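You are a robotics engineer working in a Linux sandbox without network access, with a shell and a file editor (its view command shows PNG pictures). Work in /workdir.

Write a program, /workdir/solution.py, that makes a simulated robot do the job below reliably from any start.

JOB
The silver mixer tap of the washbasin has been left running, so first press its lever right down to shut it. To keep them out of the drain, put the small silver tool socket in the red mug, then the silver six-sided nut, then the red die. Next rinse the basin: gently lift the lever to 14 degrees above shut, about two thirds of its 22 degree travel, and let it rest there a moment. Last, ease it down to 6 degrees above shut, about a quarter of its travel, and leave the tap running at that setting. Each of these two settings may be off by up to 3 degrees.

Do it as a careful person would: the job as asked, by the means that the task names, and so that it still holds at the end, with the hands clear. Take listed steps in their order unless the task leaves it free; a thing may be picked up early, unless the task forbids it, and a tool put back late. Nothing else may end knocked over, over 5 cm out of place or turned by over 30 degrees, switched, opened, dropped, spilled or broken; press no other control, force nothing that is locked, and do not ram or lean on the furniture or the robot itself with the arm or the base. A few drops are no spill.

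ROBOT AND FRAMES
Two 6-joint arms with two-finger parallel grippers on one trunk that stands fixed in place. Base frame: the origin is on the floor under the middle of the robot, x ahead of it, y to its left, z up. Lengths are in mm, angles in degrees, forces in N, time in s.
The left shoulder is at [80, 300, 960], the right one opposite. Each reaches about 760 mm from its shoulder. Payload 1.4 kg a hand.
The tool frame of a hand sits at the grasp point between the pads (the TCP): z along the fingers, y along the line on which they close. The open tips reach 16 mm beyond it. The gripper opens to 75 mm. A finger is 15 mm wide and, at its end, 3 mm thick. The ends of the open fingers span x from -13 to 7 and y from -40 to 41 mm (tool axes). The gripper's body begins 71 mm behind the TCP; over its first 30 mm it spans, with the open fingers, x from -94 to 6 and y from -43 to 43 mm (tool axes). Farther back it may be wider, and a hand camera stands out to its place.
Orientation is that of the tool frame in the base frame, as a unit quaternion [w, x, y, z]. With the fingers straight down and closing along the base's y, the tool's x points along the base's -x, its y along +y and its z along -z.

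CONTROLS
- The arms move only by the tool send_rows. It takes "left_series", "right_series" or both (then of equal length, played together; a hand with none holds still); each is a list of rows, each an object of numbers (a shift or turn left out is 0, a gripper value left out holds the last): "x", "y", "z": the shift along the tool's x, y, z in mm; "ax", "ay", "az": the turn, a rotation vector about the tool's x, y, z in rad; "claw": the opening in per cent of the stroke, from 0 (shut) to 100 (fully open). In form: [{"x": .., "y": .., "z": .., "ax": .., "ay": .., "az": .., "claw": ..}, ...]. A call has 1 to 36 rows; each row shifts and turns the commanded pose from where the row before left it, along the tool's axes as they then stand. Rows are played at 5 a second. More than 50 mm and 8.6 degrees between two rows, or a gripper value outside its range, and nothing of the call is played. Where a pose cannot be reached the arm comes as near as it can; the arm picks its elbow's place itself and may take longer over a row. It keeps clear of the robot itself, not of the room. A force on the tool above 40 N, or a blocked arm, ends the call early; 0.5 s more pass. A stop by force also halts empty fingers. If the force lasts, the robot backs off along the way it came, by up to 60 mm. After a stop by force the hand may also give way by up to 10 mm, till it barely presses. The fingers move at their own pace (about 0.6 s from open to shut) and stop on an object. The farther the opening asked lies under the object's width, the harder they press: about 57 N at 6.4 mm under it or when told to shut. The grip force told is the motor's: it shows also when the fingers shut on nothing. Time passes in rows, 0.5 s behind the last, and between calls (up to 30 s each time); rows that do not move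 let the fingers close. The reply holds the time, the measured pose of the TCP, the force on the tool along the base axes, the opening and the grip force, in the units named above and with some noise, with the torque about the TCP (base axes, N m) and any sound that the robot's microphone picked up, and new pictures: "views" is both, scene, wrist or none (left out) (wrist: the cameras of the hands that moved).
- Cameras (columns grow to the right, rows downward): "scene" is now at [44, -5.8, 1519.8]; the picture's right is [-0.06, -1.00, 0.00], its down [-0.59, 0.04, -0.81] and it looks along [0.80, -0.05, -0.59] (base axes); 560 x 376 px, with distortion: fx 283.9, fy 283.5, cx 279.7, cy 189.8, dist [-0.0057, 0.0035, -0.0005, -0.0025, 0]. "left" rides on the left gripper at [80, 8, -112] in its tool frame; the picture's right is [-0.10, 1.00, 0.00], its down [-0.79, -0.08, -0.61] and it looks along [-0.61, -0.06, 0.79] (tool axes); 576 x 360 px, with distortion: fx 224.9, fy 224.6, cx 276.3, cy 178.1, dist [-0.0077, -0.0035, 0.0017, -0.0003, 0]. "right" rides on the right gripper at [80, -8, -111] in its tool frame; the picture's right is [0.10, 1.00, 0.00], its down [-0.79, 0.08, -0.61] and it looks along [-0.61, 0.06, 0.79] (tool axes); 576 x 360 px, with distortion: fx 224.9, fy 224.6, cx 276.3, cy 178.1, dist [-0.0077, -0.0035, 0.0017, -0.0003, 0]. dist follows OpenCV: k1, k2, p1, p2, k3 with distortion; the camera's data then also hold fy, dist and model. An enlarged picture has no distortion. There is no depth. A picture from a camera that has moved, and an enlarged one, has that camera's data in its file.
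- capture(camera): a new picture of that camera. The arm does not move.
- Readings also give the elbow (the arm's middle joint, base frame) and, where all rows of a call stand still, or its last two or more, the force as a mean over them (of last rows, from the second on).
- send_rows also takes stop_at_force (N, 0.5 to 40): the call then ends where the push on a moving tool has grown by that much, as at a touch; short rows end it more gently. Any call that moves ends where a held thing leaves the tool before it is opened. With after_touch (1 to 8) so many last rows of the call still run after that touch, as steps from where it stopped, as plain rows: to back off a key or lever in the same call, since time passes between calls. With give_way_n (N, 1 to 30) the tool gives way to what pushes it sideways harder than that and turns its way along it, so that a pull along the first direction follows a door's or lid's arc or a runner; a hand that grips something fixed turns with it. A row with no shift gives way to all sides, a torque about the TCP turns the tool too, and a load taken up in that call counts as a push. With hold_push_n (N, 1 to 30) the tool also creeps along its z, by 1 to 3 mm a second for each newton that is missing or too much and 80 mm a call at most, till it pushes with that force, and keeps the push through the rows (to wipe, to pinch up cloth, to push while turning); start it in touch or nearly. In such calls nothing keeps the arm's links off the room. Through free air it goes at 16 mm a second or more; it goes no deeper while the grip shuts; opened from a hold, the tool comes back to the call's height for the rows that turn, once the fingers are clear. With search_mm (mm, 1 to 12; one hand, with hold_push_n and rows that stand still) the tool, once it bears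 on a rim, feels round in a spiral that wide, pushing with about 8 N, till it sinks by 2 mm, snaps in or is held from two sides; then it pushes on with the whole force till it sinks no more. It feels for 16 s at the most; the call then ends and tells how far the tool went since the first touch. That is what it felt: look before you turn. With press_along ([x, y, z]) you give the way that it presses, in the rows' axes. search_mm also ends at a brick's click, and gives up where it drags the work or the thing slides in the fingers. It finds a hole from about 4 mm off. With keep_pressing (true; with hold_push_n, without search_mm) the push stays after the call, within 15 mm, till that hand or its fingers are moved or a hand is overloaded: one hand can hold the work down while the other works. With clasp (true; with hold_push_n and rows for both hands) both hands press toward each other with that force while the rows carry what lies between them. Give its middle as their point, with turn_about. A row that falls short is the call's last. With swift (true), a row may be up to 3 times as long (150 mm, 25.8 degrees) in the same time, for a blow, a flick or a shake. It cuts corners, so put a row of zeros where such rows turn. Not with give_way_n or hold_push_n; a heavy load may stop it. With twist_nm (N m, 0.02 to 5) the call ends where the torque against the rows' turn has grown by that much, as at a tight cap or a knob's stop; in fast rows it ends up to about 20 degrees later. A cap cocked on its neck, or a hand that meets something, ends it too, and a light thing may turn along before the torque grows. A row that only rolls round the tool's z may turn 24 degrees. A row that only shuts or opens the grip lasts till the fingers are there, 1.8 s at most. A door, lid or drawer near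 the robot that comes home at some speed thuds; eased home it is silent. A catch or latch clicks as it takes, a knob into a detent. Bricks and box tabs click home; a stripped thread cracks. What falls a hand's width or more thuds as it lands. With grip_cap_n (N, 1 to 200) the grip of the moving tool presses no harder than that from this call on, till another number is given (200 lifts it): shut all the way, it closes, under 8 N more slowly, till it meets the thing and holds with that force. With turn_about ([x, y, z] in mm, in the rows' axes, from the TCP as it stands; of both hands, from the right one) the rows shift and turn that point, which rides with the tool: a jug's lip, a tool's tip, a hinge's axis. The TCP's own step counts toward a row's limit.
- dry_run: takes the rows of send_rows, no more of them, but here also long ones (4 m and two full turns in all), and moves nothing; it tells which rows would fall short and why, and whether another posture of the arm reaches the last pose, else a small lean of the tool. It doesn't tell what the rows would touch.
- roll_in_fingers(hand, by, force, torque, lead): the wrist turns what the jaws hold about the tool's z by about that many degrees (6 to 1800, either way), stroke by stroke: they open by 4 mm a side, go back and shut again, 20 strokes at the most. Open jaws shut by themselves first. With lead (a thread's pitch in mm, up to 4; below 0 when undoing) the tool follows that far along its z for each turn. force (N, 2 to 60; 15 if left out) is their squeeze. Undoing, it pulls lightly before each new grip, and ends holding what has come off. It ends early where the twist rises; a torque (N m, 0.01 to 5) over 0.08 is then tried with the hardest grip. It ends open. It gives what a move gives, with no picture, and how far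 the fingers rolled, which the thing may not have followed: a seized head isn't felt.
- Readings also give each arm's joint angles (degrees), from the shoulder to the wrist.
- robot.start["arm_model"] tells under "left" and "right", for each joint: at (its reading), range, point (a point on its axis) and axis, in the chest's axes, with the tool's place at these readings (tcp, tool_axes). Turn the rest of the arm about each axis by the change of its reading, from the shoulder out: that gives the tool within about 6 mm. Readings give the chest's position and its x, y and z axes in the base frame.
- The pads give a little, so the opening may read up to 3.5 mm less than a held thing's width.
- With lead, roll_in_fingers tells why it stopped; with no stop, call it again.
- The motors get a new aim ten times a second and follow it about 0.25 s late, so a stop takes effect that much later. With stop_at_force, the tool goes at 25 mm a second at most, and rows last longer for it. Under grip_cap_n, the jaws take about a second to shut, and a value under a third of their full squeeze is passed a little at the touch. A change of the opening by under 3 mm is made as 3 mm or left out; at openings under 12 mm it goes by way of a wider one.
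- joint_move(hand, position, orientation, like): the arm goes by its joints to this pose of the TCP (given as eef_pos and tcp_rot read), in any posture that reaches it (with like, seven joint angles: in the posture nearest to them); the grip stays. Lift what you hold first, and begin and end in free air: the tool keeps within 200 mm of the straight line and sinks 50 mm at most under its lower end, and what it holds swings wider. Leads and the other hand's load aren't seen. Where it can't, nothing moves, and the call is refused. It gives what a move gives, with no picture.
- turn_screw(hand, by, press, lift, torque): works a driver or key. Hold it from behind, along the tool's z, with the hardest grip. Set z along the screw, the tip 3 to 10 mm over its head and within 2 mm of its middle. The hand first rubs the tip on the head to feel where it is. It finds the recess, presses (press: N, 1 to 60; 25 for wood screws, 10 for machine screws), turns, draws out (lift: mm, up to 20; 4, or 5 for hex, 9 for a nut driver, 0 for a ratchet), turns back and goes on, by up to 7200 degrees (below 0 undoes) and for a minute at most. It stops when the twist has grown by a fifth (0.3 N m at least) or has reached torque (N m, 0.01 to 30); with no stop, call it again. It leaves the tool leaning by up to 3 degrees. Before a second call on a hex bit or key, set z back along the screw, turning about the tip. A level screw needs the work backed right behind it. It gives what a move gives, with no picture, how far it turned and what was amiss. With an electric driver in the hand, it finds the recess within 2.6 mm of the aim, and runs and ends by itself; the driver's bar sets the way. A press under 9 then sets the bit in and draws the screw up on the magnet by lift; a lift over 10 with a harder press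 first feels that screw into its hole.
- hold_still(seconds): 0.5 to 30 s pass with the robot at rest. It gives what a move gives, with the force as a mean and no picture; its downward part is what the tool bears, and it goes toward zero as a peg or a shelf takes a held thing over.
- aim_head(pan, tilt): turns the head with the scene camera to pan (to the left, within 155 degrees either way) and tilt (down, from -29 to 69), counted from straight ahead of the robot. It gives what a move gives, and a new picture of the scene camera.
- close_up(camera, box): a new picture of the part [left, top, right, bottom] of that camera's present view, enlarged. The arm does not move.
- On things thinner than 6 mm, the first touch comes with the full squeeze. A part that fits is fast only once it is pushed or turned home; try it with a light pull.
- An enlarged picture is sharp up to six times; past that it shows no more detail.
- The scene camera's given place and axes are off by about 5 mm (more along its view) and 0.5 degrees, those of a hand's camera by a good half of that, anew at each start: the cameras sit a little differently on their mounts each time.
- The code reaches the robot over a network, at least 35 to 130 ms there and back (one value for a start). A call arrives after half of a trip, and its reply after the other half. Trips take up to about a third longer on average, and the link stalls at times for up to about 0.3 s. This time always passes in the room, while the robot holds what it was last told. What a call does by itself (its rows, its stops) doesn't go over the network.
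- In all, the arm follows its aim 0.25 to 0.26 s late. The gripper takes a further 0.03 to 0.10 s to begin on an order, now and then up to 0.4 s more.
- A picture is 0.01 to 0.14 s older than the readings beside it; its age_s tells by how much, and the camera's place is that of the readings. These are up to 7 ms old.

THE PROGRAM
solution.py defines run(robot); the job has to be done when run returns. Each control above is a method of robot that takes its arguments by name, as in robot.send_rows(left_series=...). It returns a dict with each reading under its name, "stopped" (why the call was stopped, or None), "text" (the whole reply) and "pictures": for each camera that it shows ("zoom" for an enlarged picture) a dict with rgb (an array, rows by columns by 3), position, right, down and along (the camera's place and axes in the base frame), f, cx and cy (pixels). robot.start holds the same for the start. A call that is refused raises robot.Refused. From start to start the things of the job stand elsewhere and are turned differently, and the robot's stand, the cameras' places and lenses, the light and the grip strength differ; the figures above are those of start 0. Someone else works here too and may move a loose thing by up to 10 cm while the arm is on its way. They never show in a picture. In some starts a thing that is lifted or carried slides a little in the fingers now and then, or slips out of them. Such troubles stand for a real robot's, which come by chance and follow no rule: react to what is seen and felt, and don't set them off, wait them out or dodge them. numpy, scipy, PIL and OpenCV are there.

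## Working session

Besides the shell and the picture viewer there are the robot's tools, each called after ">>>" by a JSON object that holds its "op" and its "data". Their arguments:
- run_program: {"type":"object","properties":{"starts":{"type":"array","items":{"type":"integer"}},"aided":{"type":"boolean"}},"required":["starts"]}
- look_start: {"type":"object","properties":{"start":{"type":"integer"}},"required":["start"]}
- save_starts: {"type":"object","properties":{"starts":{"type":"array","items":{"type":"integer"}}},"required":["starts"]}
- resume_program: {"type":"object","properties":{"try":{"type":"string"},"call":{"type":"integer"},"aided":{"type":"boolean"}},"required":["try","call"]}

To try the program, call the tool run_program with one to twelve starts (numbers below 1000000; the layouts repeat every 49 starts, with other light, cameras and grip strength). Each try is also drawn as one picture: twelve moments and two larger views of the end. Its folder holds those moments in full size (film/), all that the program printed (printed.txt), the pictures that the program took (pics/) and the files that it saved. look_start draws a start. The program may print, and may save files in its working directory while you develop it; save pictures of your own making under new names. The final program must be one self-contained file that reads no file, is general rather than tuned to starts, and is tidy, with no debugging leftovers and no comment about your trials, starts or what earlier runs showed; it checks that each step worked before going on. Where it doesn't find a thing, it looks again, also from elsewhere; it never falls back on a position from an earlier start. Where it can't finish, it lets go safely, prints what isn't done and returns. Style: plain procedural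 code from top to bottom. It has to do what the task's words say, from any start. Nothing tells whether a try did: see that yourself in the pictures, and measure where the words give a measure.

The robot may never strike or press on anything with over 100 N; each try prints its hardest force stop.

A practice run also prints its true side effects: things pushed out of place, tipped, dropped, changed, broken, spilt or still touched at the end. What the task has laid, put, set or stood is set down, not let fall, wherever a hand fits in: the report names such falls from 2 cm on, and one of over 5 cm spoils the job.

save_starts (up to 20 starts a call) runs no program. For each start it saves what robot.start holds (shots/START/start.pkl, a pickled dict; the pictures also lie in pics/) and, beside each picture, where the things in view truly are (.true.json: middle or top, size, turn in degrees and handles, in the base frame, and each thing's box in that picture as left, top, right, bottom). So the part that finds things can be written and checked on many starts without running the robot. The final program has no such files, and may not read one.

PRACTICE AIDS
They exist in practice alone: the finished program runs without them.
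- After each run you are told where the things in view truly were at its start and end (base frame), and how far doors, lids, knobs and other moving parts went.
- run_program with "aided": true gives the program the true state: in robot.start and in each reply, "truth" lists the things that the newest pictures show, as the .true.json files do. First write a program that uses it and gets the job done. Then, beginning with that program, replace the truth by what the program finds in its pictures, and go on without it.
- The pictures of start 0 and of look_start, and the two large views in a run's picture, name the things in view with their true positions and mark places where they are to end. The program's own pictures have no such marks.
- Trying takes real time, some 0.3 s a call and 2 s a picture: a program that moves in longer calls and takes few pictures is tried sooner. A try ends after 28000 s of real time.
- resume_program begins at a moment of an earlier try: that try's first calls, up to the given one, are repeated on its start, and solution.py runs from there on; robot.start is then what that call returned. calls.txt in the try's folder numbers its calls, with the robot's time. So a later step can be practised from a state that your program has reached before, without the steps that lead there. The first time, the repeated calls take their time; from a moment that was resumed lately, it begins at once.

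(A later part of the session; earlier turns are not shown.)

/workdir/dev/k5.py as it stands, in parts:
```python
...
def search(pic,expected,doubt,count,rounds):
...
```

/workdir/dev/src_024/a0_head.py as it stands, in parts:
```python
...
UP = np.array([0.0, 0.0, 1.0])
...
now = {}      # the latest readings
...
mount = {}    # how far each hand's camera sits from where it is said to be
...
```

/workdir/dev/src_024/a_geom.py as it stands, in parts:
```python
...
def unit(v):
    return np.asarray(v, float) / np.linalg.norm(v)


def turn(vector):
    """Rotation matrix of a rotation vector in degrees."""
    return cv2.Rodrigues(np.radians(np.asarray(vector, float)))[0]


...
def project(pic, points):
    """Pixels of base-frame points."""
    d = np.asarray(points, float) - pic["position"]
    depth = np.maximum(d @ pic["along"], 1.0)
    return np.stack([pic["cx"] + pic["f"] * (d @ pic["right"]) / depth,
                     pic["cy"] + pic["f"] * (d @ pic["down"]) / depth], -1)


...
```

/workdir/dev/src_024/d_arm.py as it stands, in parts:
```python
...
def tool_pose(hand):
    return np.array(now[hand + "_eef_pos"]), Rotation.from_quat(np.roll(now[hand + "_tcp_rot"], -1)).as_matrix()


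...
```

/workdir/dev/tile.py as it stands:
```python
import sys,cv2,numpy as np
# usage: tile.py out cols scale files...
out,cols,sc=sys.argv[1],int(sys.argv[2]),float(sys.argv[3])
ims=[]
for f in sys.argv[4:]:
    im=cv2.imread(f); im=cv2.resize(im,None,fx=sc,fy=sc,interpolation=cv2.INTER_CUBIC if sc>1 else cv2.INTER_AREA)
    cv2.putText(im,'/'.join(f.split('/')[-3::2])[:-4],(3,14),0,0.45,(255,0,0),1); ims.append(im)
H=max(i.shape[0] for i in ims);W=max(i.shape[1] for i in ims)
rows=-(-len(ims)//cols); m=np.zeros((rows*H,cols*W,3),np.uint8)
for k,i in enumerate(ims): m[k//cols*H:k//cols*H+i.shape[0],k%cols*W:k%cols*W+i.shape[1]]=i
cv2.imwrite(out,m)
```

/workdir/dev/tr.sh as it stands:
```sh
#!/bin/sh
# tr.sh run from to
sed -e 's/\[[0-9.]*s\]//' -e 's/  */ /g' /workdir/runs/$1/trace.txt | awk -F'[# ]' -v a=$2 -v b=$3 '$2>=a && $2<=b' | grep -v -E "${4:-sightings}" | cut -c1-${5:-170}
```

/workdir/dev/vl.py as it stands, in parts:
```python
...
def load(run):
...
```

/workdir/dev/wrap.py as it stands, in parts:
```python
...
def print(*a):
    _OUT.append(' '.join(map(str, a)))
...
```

```bash
cd /workdir && python dev/sum.py 028_start37 | cut -c1-1200; grep -E "survey|plan_grasp|search_by_hand|==>" runs/028_start37/trace.txt | sed -e 's/\[[0-9.]*s\]//' | awk -F'[# ]' '$2>=240' | grep -v "survey mug[^|]*$" | cut -c1-165 | head -60
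```

```text
028_start37 hold [] end 20.0 min tap score 0 calls 726 Not done: put the nut in the mug; put the die in the mug; ri
   G/rel [1.3 0.7 4.9] [ 0.9 -0.1 4.3] [ 0.2 -0.3 4.8] [0. 0.5 4.5] [-0.1 1.3 4.6] [-2.3 0.3 5.2] [-0.5 0.3 4.8] [-1.8 -0.2 14.5] [ 3.3 0.4 12.1] [ 3.9 0. 12.4] [ 3.7 3.3 12.2] [ 4.5 2.7 11.2] [ 3. -1. 10.6] [ 2.5 -1.6 11.6] [ 0.8 -3.5 7.6] [-6.3 -4.4 9.3]
   moved ['#127 socket [ 1. -4.  0.]', '#265 nut [9. 1. 0.]', '#323 nut [2. 4. 0.]', '#381 nut [2. 5. 0.]', '#497 nut [4. 1. 0.]', '#516 nut [  93. -155. -137.]', '#541 nut [-1.  5.  0.]', '#542 nut [ 3. -2. 61.]', '#543 nut [-2.  0. 62.]', '#562 nut [  2.  -1. -61.]', '#563 nut [  0.  -1. -59.]', '#586 nut [-1.  7.  1.]', '#587 nut [ 3. -1. 59.]', '#588 nut [-1.  1. 64.]', '#607 nut [  0.   0. -61.]', '#608 nut [  2.  -1. -58.]', '#629 dice [4. 1. 1.]', '#636 mug [2. 1. 0.]', '#638 mug [-1.  0.  0.]', '#639 mug [-1. -1.  0.]', '#640 mug [-1.  0.  0.]', '#646 mug [3. 1. 0.]', '#648 mug [-2.  0.  0.]', '#649 mug [ 0. -1.  0.]', '#650 mug [-1.  0.  0.]', '#655 mug [ 2. -1.  0.]', '#676 mug [1. 1. 0.]', '#676 dice [10. -5.  1.]', '#678 mug [1. 1. 0.]', '#679 socket [ 173.  181. -706.]', '#679 mug [ 156.  140. -720.]', '#680 socket [   2.   -8. -143.]', '#680 mug [-114355. -130880.  -60129.]', '#681 socket [-37.   1.  -3.]', '#705 dice [-141. -426. -140.]', '#706 dice [-17.  -8.  -1.]']
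#242 t391 put_in_mug ==> True 
#252 t396 survey mug 0.71 [318, -340, 95]/0/0 e51 | socket 0.48 [113, 141, -126]/34/90 e533 | nut 0.72 [350, -226, 5]/18/0 e11 | die 0.82 [338, -277, 9]/63/0 e10 
#252 t396 stow ==> True 
#253 t396 survey mug 0.70 [318, -340, 95]/0/0 e51 | nut 0.72 [350, -226, 5]/17/-0 e11 | die 0.81 [338, -277, 9]/63/0 e10 
#253 t396 plan_grasp nut right swing -14 tilt 30 lean 0 gap 15 
#265 t413 pick_up ==> True 
#283 t449 put_in_mug ==> False 
#295 t456 survey mug 0.71 [318, -340, 95]/0/0 e51 | nut 0.49 [342, -232, 5]/29/-0 e11 | die 0.82 [338, -277, 9]/63/0 e10 
#313 t499 search_by_hand nut 0.49 [ 342.5 -232.1    4.6] true [ 331.2 -231.1    4.6] 
#313 t499 plan_grasp nut right swing 0 tilt 35 lean 0 gap 13 
#323 t511 pick_up ==> True 
#341 t546 put_in_mug ==> False 
#353 t554 survey mug 0.71 [318, -340, 95]/0/0 e51 | nut 0.53 [341, -236, 5]/31/-0 e11 | die 0.81 [338, -277, 9]/72/0 e10 
#371 t596 search_by_hand nut 0.53 [ 341.  -236.4    4.6] true [ 330.  -235.9    4.6] 
#371 t596 plan_grasp nut right swing 0 tilt 45 lean 0 gap 13 
#381 t608 pick_up ==> True 
#399 t644 put_in_mug ==> False 
#411 t651 survey mug 0.70 [318, -340, 95]/0/0 e51 | nut 0.50 [340, -245, 5]/34/-0 e11 | die 0.82 [338, -277, 9]/63/0 e10 
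#429 t694 search_by_hand nut 0.50 [ 339.9 -244.7    4.6] true [ 329.1 -244.3    4.6] 
#429 t694 plan_grasp nut right swing 49 tilt 35 lean 0 gap 13 
#439 t707 pick_up ==> True 
#457 t743 put_in_mug ==> False 
#469 t752 survey mug 0.70 [318, -340, 95]/0/0 e51 | nut 0.43 [338, -252, 5]/28/0 e11 | die 0.82 [338, -277, 9]/63/0 e10 
#487 t794 search_by_hand nut 0.43 [ 338.2 -252.5    4.6] true [ 327.6 -252.     4.6] 
#487 t794 plan_grasp nut right swing 49 tilt 40 lean 0 gap 11 
#497 t807 pick_up ==> True 
#515 t844 put_in_mug ==> False 
#520 t852 survey mug 0.71 [318, -340, 95]/0/0 e51 | nut 0.56 [168, -197, -130]/27/0 e16 | die 0.83 [338, -281, 9]/62/0 e11 
#520 t852 plan_grasp nut right swing 7 tilt 25 lean 0 gap 51 
#522 t855 hover_over ==> False 
#525 t859 survey mug 0.71 [318, -340, 95]/0/0 e51 | nut 0.56 [168, -197, -130]/27/0 e16 | die 0.82 [338, -281, 9]/62/0 e11 
#525 t859 plan_grasp nut right swing 14 tilt 15 lean 0 gap 54 
#541 t878 pick_up ==> True 
#563 t924 put_in_mug ==> False 
#570 t934 survey mug 0.70 [318, -340, 95]/0/0 e51 | nut 0.61 [172, -202, -129]/30/0 e17 | die 0.82 [338, -281, 9]/62/0 e11 
#570 t934 plan_grasp nut right swing 14 tilt 15 lean 0 gap 55 
#586 t952 pick_up ==> True 
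#608 t998 put_in_mug ==> False 
#614 t1008 stow ==> False 
#615 t1008 survey mug 0.71 [318, -340, 95]/0/0 e51 | die 0.82 [338, -281, 9]/62/0 e11 
#615 t1008 plan_grasp die right swing 49 tilt 50 lean 0 gap 9 
#629 t1024 pick_up ==> True 
#657 t1070 put_in_mug ==> False 
#662 t1079 survey mug 0.70 [316, -340, 95]/0/0 e51 | die 0.81 [337, -293, 9]/61/0 e11 
#662 t1079 plan_grasp die right swing 28 tilt 46 lean 9 gap 6 
#676 t1095 pick_up ==> True 
#704 t1120 put_in_mug ==> False 
#716 t1127 survey mug MISSING | die 0.65 [177, 124, -128]/14/0 e16 
#725 t1148 search_by_hand mug 0.00 None true [  6267.4 173129.4 -60800.4] 
#725 t1148 stow ==> False 
```

```bash
cd /workdir && dev/tr.sh 028_start37 628 683 "sightings|survey" 140
```

```text
#628 t1022 thing_from_hand die [ 3. -17.2 1.9 -0.7 -1.3 57.4 0. ] in tool [ 0.8 -3.5 7.6] w 34.4 s0.78 
#629 t1024 grip right 0 -> 14.9 51.5 N at [ 464.1 -256.8 867. ] 
#629 t1024 pick_up ==> True 
#630 t1026 go right [ 464.1 -256.8 928.5] err [ -1.8 0.3 -31.4] lean 4 q4 107 F [-0.3, 0.8, -2.4] 
#631 t1028 go right [ 464.1 -256.8 990. ] err [ 3. -0.6 -31.7] lean 4 q4 96 F [-0.1, 0.9, -1.9] 
#632 t1030 go right [ 513.1 -202.5 1004.7] err [ 3.2 2.3 -34.5] lean 4 q4 47 F [-7.0, -1.5, -1.2] 
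#633 t1030 thing_from_hand mug [10.9 -2.4 4.2 1. -2.5 0.4 0. ] in tool [-2.7 -6.9 22.8] w 14.9 s0.57 
#634 t1032 go right [ 524. -204.9 978.8] err [ -0.5 2.9 -28.8] lean 4 q4 53 F [1.9, 0.4, 1.3] 
#635 t1032 thing_from_hand mug [10.6 -4.7 4.1 0.5 -2.7 0.2 0. ] in tool [-1.2 -5.2 1.4] w 14.9 s0.55 
#636 t1034 go right [ 523.7 -207.2 939.8] err [ -2.5 3.8 -26.4] lean 4 q4 64 F [4.9, 1.5, 3.9] 
#637 t1034 thing_from_hand mug None in tool None w 14.9 s0.27 
#638 t1035 go right [ 521.2 -203.4 951.7] err [ -3.7 1.3 -34.9] lean 5 q4 53 F [-3.7, -0.7, 0.3] 
#639 t1036 go right [ 521.2 -203.4 990. ] err [ 1.5 1.4 -23.1] lean 3 q4 37 F [-8.0, -1.0, -3.1] 
#640 t1040 go right [ 241.8 -525.9 1010. ] err [ 5.6 1.3 -19.6] lean 4 q4 143 F [2.0, -1.9, 2.7] 
#642 t1046 go right [ 512.5 -202.8 1004.6] err [ 2.1 2. -33.8] lean 5 q4 48 F [-11.7, -2.1, -4.0] 
#643 t1046 thing_from_hand mug [10.7 -2.4 4.2 1.1 -2.6 0.4 0. ] in tool [-3.7 -6.9 23.7] w 14.9 s0.57 
#644 t1048 go right [ 523.3 -205.2 978.8] err [ 0.6 3.2 -27. ] lean 4 q4 53 F [2.5, 0.7, 2.5] 
#645 t1048 thing_from_hand mug [10.6 -4.5 4.2 0.5 -2.8 0.2 0. ] in tool [ 0.2 -5.1 2.9] w 14.9 s0.55 
#646 t1049 go right [ 523.1 -207.3 939.9] err [ -2. 4.1 -26.2] lean 4 q4 65 F [5.4, 2.4, 4.7] 
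#647 t1049 thing_from_hand mug None in tool None w 14.9 s0.27 
#648 t1050 go right [ 521.1 -203.2 951.9] err [ -3.8 0.4 -33.1] lean 5 q4 52 F [-11.3, -1.8, -2.1] 
#649 t1052 go right [ 521.1 -203.2 990. ] err [ 2.3 1.3 -24.8] lean 3 q4 35 F [-7.1, -1.1, -2.5] 
#650 t1056 go right [ 241.8 -525.9 1010. ] err [ 6.8 1.7 -15.5] lean 4 q4 143 F [0.5, -2.4, 2.1] 
#652 t1062 go right [ 512.2 -203. 1004.6] err [ 6. 2. -33.3] lean 4 q4 48 F [-9.9, -1.9, -4.4] 
#653 t1062 thing_from_hand mug None in tool None w 14.9 s0.59 
#654 t1063 go right [ 518.2 -201. 990. ] err [ 2.7 2.1 -35.6] lean 4 q4 37 F [-7.4, -0.5, -3.2] 
#655 t1066 go right [ 464.1 -256.8 990. ] err [ 4.6 1.7 -29. ] lean 4 q4 97 F [3.9, -1.1, 0.1] 
#656 t1068 go right [ 464.1 -256.8 914. ] err [ -1.2 2.6 -22. ] lean 3 q4 110 F [-0.3, -0.1, 1.3] 
#657 t1070 go right [ 464.1 -256.8 867. ] err [ 4.2 5.7 -2.4] lean 4 q4 116 F [-4.2, -2.6, 12.2] 
#657 t1070 put_in_mug ==> False 
#658 t1072 grip right 34 -> 34.0 0.5 N at [ 474.6 -254.4 864.1] 
#659 t1074 go right [ 474.6 -254.4 927. ] err [ -3. 2.6 -32.8] lean 4 q4 106 F [1.3, -0.3, -1.6] 
#660 t1075 go right [ 474.6 -254.4 990. ] err [ 1.9 1.1 -33.2] lean 4 q4 95 F [3.2, -1.2, -1.7] 
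#661 t1079 go right [ 241.8 -525.9 1010. ] err [ 5.6 0.9 -17.9] lean 4 q4 143 F [1.8, -0.7, 1.4] 
#662 t1079 plan_grasp die right swing 28 tilt 46 lean 9 gap 6 
#663 t1084 go right [ 405.4 -296.9 990. ] err [ 1.1 1.5 -30.7] lean 5 q4 109 F [-3.0, 1.8, -1.1] 
#664 t1084 thing_from_hand die [ 10.2 -10.7 7.3 0.2 -0.2 68.9 0. ] in tool [ -9.4 -19.3 131.8] w 33.8 s0.65 
#665 t1086 go right [ 475. -243.6 990. ] err [ -0.8 3. -33.3] lean 4 q4 97 F [-2.9, -0.1, 0.1] 
#666 t1087 go right [ 475. -243.6 940.3] err [ -1.3 2.8 -22.4] lean 3 q4 107 F [0.4, -0.7, 2.3] 
#667 t1087 thing_from_hand die [ 9.7 -8. 6.1 0. -0.6 62.5 0. ] in tool [ 29. -10. 45.2] w 33.8 s0.71 
#668 t1088 go right [ 474.5 -241. 906.2] err [ -2.9 4. -22.5] lean 3 q4 113 F [0.0, -0.7, 1.5] 
#669 t1088 thing_from_hand die [ 5.1 -8.9 7. -0.5 -0.9 64.1 0. ] in tool [ 9. -4.8 16.4] w 33.8 s0.62 
#670 t1090 go right [ 469.7 -242.1 907.2] err [ -3.7 3.3 -28.5] lean 4 q4 114 F [1.9, 0.6, 1.8] 
#671 t1090 thing_from_hand die [ 4.4 -10.7 7.5 -0. -0.1 65.4 0. ] in tool [ 1.8 -6.9 14.6] w 33.8 s0.49 
#672 t1091 go right [ 469.2 -243.7 907.6] err [ -3.7 4.3 -28.7] lean 4 q4 113 F [-2.2, 0.8, -1.8] 
#673 t1091 thing_from_hand die [ 2.7 -11.4 7.9 -0.7 -1.2 53.2 0. ] in tool [ 2.4 -6.1 14. ] w 33.8 s0.50 
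#674 t1093 go right [ 467.3 -244.5 875.4] err [ -1.4 5.2 -10.3] lean 3 q4 118 F [-2.0, -2.8, 7.6] 
#675 t1093 thing_from_hand die [ 6. -9.4 4. -1.8 0.1 39.8 0. ] in tool [-6.3 -4.4 9.3] w 34.0 s0.71 
#676 t1095 grip right 0 -> 15.1 51.1 N at [ 474.3 -245.8 867.9] 
#676 t1095 pick_up ==> True 
#677 t1096 go right [ 474.3 -245.8 929. ] err [ -1.6 0.9 -32.4] lean 5 q4 109 F [0.5, 0.7, -2.0] 
#678 t1098 go right [ 474.3 -245.8 990. ] err [ 0.3 -0.4 -35.5] lean 5 q4 98 F [-0.4, -1.0, -3.2] 
#679 t1100 go right [ 513.8 -203.4 1004.7] err [ 4.9 2.1 -33. ] lean 4 q4 47 F [5.6, 1.2, 3.1] 
#680 t1100 thing_from_hand mug None in tool None w 14.9 s0.19 
#681 !! None ['heard: thud']
#681 t1102 go right [ 518.7 -201.3 990. ] err [ 3.6 2.9 -35. ] lean 5 q4 37 F [-5.9, -1.5, -0.7] 
#682 t1106 go right [ 241.8 -525.9 1010. ] err [ 6. 3.1 -18.1] lean 4 q4 143 F [1.7, -1.9, 1.6] 
```

```bash
cd /workdir && dev/tr.sh 028_start37 609 618 "sightings|survey" 140 | grep -v '!!'; python - <<'E'
import pickle
L=pickle.load(open('runs/028_start37/log.pkl','rb'))
for k in (612,613):
    n,a,o=L[k]; print(k,len(a['right_series']),[{x:round(v,2) for x,v in r.items()} for r in a['right_series'][:3]]); print(o['text'] if k==613 else o['right_joint angles']); print(o['stopped'])
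print(L[0][2]['arm_model']['right']['range'])
E
grep -l "out of reach" runs/*/trace.txt | tr '\n' ' '
```

```text
#609 t1000 grip right 34 -> 34.0 0.0 N at [ 555.7 -405. 733.7] 
#610 t1002 go right [ 555.7 -405. 797.8] err [ 3.5 1.1 -1.5] lean 0 q4 57 F [2.6, -1.2, -2.1] 
#611 t1003 go right [ 555.7 -405. 861.9] err [ 3.4 0.7 -1.6] lean 0 q4 47 F [-0.6, -0.6, -2.0] 
#612 t1004 go right [ 555.7 -405. 925.9] err [ 2.7 -0.9 -4.5] lean 1 q4 28 F [-3.2, 0.1, 0.4] 
#613 t1005 go right [ 555.7 -405. 990. ] err [ 5.6 2. -45.7] lean 3 q4 28 F [1.3, -1.2, -1.0] 
#614 t1008 go right [ 241.8 -525.9 1010. ] err [ 7.4 -1.2 -16.5] lean 4 q4 143 F [2.5, -3.1, 2.6] 
#614 t1008 stow ==> False 
#615 t1008 plan_grasp die right swing 49 tilt 50 lean 0 gap 9 
#616 t1013 go right [ 407.6 -322.3 990. ] err [ 1.4 2.6 -30.3] lean 5 q4 102 F [-3.2, 2.0, -1.7] 
#617 t1013 thing_from_hand die [ 11.4 -10.8 3.2 0.2 -0.6 66.5 0. ] in tool [ 7.8 -23.3 136.7] w 34.0 s0.84 
#618 t1015 go right [ 469.4 -251.8 990. ] err [ 5.2 3.3 -32.5] lean 4 q4 97 F [-5.7, 0.0, -1.7] 
612 4 [{'x': -5.59, 'y': -0.16, 'z': -16.24, 'ax': -0.0, 'ay': 0.0, 'az': 0.0}, {'x': -3.5, 'y': 0.38, 'z': -16.49, 'ax': -0.0, 'ay': 0.0, 'az': 0.0}, {'x': -1.38, 'y': 0.9, 'z': -16.54, 'ax': -0.0, 'ay': 0.0, 'az': 0.0}]
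[-12.1, 63.6, 0.0, 19.8, 82.6, 86.1, -14.0]
None
613 4 [{'x': -7.17, 'y': 0.33, 'z': -23.25, 'ax': 0.01, 'ay': -0.05, 'az': -0.0}, {'x': -7.16, 'y': 0.35, 'z': -23.23, 'ax': 0.01, 'ay': -0.05, 'az': -0.0}, {'x': -7.15, 'y': 0.37, 'z': -23.22, 'ax': 0.01, 'ay': -0.05, 'az': -0.0}]
time_s: 1005.4
left_eef_pos: [350.3, 297.0, 1005.7]
left_tcp_rot: [0.495, -0.003, 0.869, 0.001]
left_ft_force: [-1.5, 0.8, -1.7]
left_wrist_torque: [0.0, 0.02, 0.02]
left_gripper_width: 75.1
left_grasp_force: 0.1
left_joint angles: [1.1, -39.0, 0.0, 142.6, 17.1, 91.2, 0.8]
left_elbow: [-86.0, 303.0, 1165.0]
right_eef_pos: [561.3, -403.0, 944.3]
right_tcp_rot: [0.15, -0.019, 0.988, 0.001]
right_ft_force: [1.3, -1.2, -1.0]
right_wrist_torque: [0.01, -0.02, 0.08]
right_gripper_width: 34.0
right_grasp_force: 0.0
right_joint angles: [-11.7, 61.1, 0.0, 19.4, 82.6, 86.1, -13.3]
right_elbow: [306.1, -351.0, 1087.2]
right hand out of reach, approached as far as the arm can: row 2 (row 2: joint 4 at its end (1 is at the shoulder); short by 13.0 mm and 1.0 degrees)
right joints allow a turn about the tool's z of: [130.0, 0.0]
chest position: [0.0, -0.0, 959.9]
chest axes: [[1.0, 0.0, 0.0], [0.0, 1.0, 0.0], [0.0, 0.0, 1.0]]
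head pan, tilt: [-45.1, 43.0]
None
[[-148.0, 173.0], [-88.0, 118.0], [0.0, 0.0], [2.0, 175.0], [-88.0, 88.0], [2.0, 178.0], [-118.0, 118.0]]
runs/028_start37/trace.txt # notes
```

```bash
cd /workdir && cat dev/t9.py dev/replay.py | head -90; ls runs/*/log.pkl | wc -l; du -sh runs
```

```text
# re-run tap_from_hand on logged pictures; usage: t9.py tag part nparts runs...
exec(open('/workdir/dev/vl.py').read())
import re,os
if os.environ.get('PATCH'): exec(open(os.environ['PATCH']).read())
tag,part,parts=sys.argv[1],int(sys.argv[2]),int(sys.argv[3]); res=[]
runs=sorted(sum([glob.glob(f'/workdir/runs/{a}*') for a in sys.argv[4:]],[]))[part::parts]
for r in runs:
    L=pickle.load(open(r+'/log.pkl','rb')); tr=open(r+'/trace.txt').read().split('\n'); S=[]; st={}
    for n,k,o in L: st={**st,**{a:b for a,b in o.items() if a!='pictures'}}; S.append(st)
    prev=None; last=''
    for l in tr:
        m=re.match(r'#(\d+) t\d+ (\w+) (.*)',l)
        if not m: continue
        i,f,rest=int(m[1]),m[2],m[3]
        if f=='check_mount': mount[rest.split()[0]]=np.array(re.search(r'\[(.*?)\]',rest)[1].split(),float)
        if f=='tap_from_head' and rest[0]=='[': room['tap']=np.array(re.search(r'\[(.*?)\]',rest)[1].split(),float); prev=None
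        if f in('nod','go'): last=f
        if f=='tap_from_hand' and rest[0]=='[':
            old=np.array(re.search(r'\[(.*?)\]',rest)[1].split(),float)+np.r_[room['tap'][:6],0]; true=re.search(r'true (\S+)',rest)[1]
            now.clear(); now.update(S[i]); z=dict(L[i][2]['pictures']['zoom']); enlarged=lambda *a: z
            a=(room['tap'],[15,15,15,3,3,2.5,1],80) if prev is None else (prev,[2,2,2,.6,.6,.6,4],12) if last=='nod' else (prev,[4,4,4,1.2,1.2,1.2,1],25)
            if true!='None' and (prev is None or last!='nod' or abs(float(true)-lasttrue)>0.2 or i%3==0):
                o=tap_from_hand(None,'right',*a)
                res.append(dict(run=r.split('/')[-1],i=i,kind='first' if prev is None else last,old=old,new=o,true=float(true),s=0 if o is None else agreement(hand_view(None,'right',o[:3],1),tap_shape,o),off=None if o is None else off_fork('right',o)))
                lasttrue=float(true)
            prev=old
pickle.dump(res,open(f'/workdir/dev/t9_{tag}{part}.pkl','wb'))
# replay logged runs with their own program and dump what thing_from_hand saw
import sys,pickle,copy,os,glob,numpy as np
out=[]
for r in sys.argv[2:]:
    L=pickle.load(open(r+'/log.pkl','rb')); src=open(r+'/solution.py').read().split('# ======================= development')[0]
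    G={}; exec(compile(src,'s','exec'),G)
    class Done(Exception): pass
    class Rb:
        start=L[0][2]; n=0; Refused=Done
        def __getattr__(s,name):
            def f(**k):
                s.n+=1
                if s.n>=len(L) or L[s.n][0]!=name: print('diverged',r,s.n); raise Done
                return L[s.n][2]
            return f
    rb=Rb(); real=G['thing_from_hand']; hv=G['hand_view']; last={}
    def hand_view(*a): last['pic']=hv(*a); return last['pic']
    def tfh(robot,hand,name,expected,within):
        o=real(robot,hand,name,expected,within)
        pic={k:v for k,v in last['pic'].items() if isinstance(k,str)}
        out.append(dict(run=r.split('/')[-1],i=rb.n,pic=pic,hand=hand,name=name,expected=expected.copy(),within=within,room=copy.deepcopy(G['room']),old=o,tool=G['tool_pose'](hand),width=G['now'][hand+'_gripper_width']))
        return o
    G['hand_view']=hand_view; G['thing_from_hand']=tfh
    def stop(*a): raise Done
    G['rinse']=stop
    try: G['run'](rb)
    except Done: pass
    print(r,len(out),flush=True)
pickle.dump(out,open(sys.argv[1],'wb'))
47
3.5G	runs
```

```bash
cd /workdir && cat dev/vl.py; cat > dev/col.py <<'E'
exec(open('/workdir/dev/vl.py').read())
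import re
S_={}
def red_at(pic,pt,mm=8):
    u,v=project(pic,pt); size=int(mm*pic['f']/np.linalg.norm(pt-pic['position']))+1
    patch=cv2.getRectSubPix(pic['rgb'],(size,size),(float(u),float(v))).astype(float)
    return (patch[...,0]-patch[...,1])/(patch[...,0]+patch[...,1]+10)
for r in sorted(glob.glob('/workdir/runs/02[2348]*')):
    L=pickle.load(open(r+'/log.pkl','rb')); tr=open(r+'/trace.txt').read().split('\n'); S=[]; st={}
    for n,k,o in L: st={**st,**{a:b for a,b in o.items() if a!='pictures'}}; S.append(st)
    for l in tr:
        m=re.match(r'#(\d+) t\d+ (\w+) (.*)',l)
        if not m: continue
        i,f,rest=int(m[1]),m[2],m[3]
        if f=='check_mount': mount[rest.split()[0]]=np.array(re.search(r'\[(.*?)\]',rest)[1].split(),float)
        m=re.search(r'in tool \[(.*?)\]',rest)
        if f=='thing_from_hand' and m:
            name=rest.split()[0]; h=L[i][1]['camera']; now.update(S[i]); p,R=tool_pose(h); pt=p+R@np.array(m[1].split(),float)
            pic=dict(L[i][2]['pictures']['zoom']); pic['position']=pic['position']-R@mount[h]
            if name=='mug':
                w=39*unit((pic['position']-pt)*[1,1,0]); v=[np.median(red_at(pic,pt+turn([0,0,a])@w-25*UP)) for a in (-40,0,40)]
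                S_.setdefault('mug mid',[]).append((v[1],r[-10:],i)); S_.setdefault('mug max',[]).append((max(v),r[-10:],i))
            else:
                S_.setdefault(name,[]).append((np.median(red_at(pic,pt)),r[-10:],i))
                S_.setdefault(name+' 12',[]).append((np.median(red_at(pic,pt,13)),r[-10:],i))
for k,v in S_.items():
    v.sort(); print(k,len(v),np.round(np.percentile([x[0] for x in v],[0,1,5,50,95,99,100]),2).tolist(),v[0][1:],v[-1][1:])
E
python dev/col.py
```

```text
import numpy as np, cv2, pickle, sys, json, glob, time
from scipy.spatial.transform import Rotation
np.set_printoptions(precision=1,suppress=True,linewidth=200)
for f in sorted(glob.glob('/workdir/src/*.py')): exec(compile(open(f).read(),f,'exec'))
def overlay(pic,outline,col=(0,255,0),im=None,sc=1):
    if im is None: im=cv2.resize(pic['rgb'],None,fx=sc,fy=sc,interpolation=cv2.INTER_CUBIC)
    e=project(pic,outline); w=drawn(pic,outline)[2]
    for (a,b),k in zip(e,w):
        if k>1e-6 and np.abs(a).max()<3000: cv2.line(im,tuple(np.int32(((a+.5)*sc-.5)*16)),tuple(np.int32(((b+.5)*sc-.5)*16)),col,1,cv2.LINE_AA,4)
    return im
def sheet(ims,cols,out='/workdir/dev/t.png',sc=1):
    ims=[cv2.resize(i,None,fx=sc,fy=sc,interpolation=cv2.INTER_AREA) for i in ims]
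    H=max(i.shape[0] for i in ims);W=max(i.shape[1] for i in ims)
    m=np.zeros((-(-len(ims)//cols)*H,cols*W,3),np.uint8)
    for k,i in enumerate(ims): m[k//cols*H:k//cols*H+i.shape[0],k%cols*W:k%cols*W+i.shape[1]]=i
    cv2.imwrite(out,m[...,::-1])
def crop(im,c,w,h):
    l=int(np.clip(c[0]-w/2,0,max(0,im.shape[1]-w)));t=int(np.clip(c[1]-h/2,0,max(0,im.shape[0]-h))); return im[t:t+h,l:l+w]
def load(run):
    L=pickle.load(open(f'/workdir/runs/{run}/log.pkl','rb')); st={}; T={}; V=[]
    for i,(n,k,o) in enumerate(L):
        st={**st,**{a:b for a,b in o.items() if a!='pictures'}}
        T={**T,**{t['name']:t for t in o.get('truth',[])}}
        for c,p in o.get('pictures',{}).items():
            V.append(dict(cam=k['camera'] if c=='zoom' else c,zoom=c=='zoom',pic=p,st=st,T=T,i=i,run=run))
    for v in V: v['T']={**T,**v['T']}
    return V
def truetap(T):
    t=T['tap lever']; F=unit(np.cross(UP,t['axis'])); return np.r_[t['pivot'],0,0,heading(F),t['now']]
def handpose(v):
    q=v['st'][v['cam']+'_tcp_rot']; return np.array(v['st'][v['cam']+'_eef_pos']),Rotation.from_quat(np.roll(q,-1)).as_matrix()
def finger_mask(v):
    p,R=handpose(v); w=v['st'][v['cam']+'_gripper_width']/2; m=np.zeros(v['pic']['rgb'].shape[:2],np.uint8)
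    for s in (1,-1):
        for a,b in (((16,-5,0,3),(-14,-35,1,8.5)),((-14,-35,1,8.5),(-60,-96,3,28))):
            P=[(x,s*(w+y),z) for z,x0,y0,y1 in (a,b) for x in (x0,6.5) for y in (y0,y1)]
            cv2.fillConvexPoly(m,cv2.convexHull(np.int32(project(v['pic'],p+np.array(P)@R.T))),1)
    P=[(x,y,z) for x in (-96,6.5) for y in (-47,47) for z in (-60,-100)]
    cv2.fillConvexPoly(m,cv2.convexHull(np.int32(project(v['pic'],p+np.array(P)@R.T))),1)
    r=int(v['pic']['f']*0.03)
    v['pic']['hidden']=cv2.dilate(m,cv2.getStructuringElement(cv2.MORPH_ELLIPSE,(2*r+1,2*r+1)))>0
def shot(n):
    st=pickle.load(open(f'/workdir/shots/{n}/start.pkl','rb'))
    f=glob.glob(f'/workdir/shots/{n}/pics/*scene*.true.json')+glob.glob(f'/workdir/shots/{n}/*scene*.true.json')
    j=json.load(open(f[0])); j=j if isinstance(j,list) else j.get('things',j)
    return st,{t['name']:t for t in j}Traceback (most recent call last):
  File "/workdir/dev/col.py", line 9, in <module>
    L=pickle.load(open(r+'/log.pkl','rb')); tr=open(r+'/trace.txt').read().split('\n'); S=[]; st={}
                  ~~~~^^^^^^^^^^^^^^^^^^^
FileNotFoundError: [Errno 2] No such file or directory: '/workdir/runs/023_start55/log.pkl'
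```

```bash
cd /workdir && grep -E "survey|thing_from_hand mug" runs/028_start35/trace.txt | cut -c1-150 | head -6; P=runs/027_start35/pics; python dev/tile.py dev/t.png 2 1 $P/056_zoom.png $P/084_zoom.png $P/169_zoom.png $P/173_zoom.png; python - <<'E'
import pickle
L=pickle.load(open('/workdir/runs/028_start35/log.pkl','rb'))
print([t for t in L[0][2]['truth'] if t['name']=='mug'])
E
```

```text
#21 t16 survey mug 0.73 [329, -341, 94]/-0/0 e49 | socket 0.71 [364, -180, 12]/-0/0 e10 | nut 0.67 [374, -223, 3]/14/-0 e10 | die MISSING [3.8s]
#38 t41 thing_from_hand mug [-6.9  1.3 -4.   0.5  1.  -0.3  0. ] in tool [40.9 -2.3 53.1] w 14.9 s0.72 [0.1s]
#40 t42 thing_from_hand mug [-2.7 -5.1 -6.   1.3  2.  -0.2  0. ] in tool [ 9.  -2.3 28.6] w 14.9 s0.54 [0.1s]
#42 t44 thing_from_hand mug [-2.1 -9.3 -5.6  2.   2.4 -0.   0. ] in tool [-7.  -4.3 -6.1] w 14.9 s0.42 [0.1s]
#53 t50 survey mug 0.74 [330, -341, 94]/-0/0 e48 | socket MISSING | nut 0.68 [374, -224, 3]/14/-0 e10 | die MISSING [4.1s]
#61 t50 survey mug 0.74 [330, -341, 94]/-0/0 e49 | nut 0.68 [374, -223, 3]/14/-0 e10 | die MISSING [2.7s]
[{'name': 'mug', 'centre': [557.0, 108.0, 898.0], 'size': [117.0, 78.0, 95.0], 'yaw': 85.0, 'tilt': 0, 'foot_top_z': [850.0, 945.0], 'handles': [[561.0, 159.0, 904.0]]}]
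```

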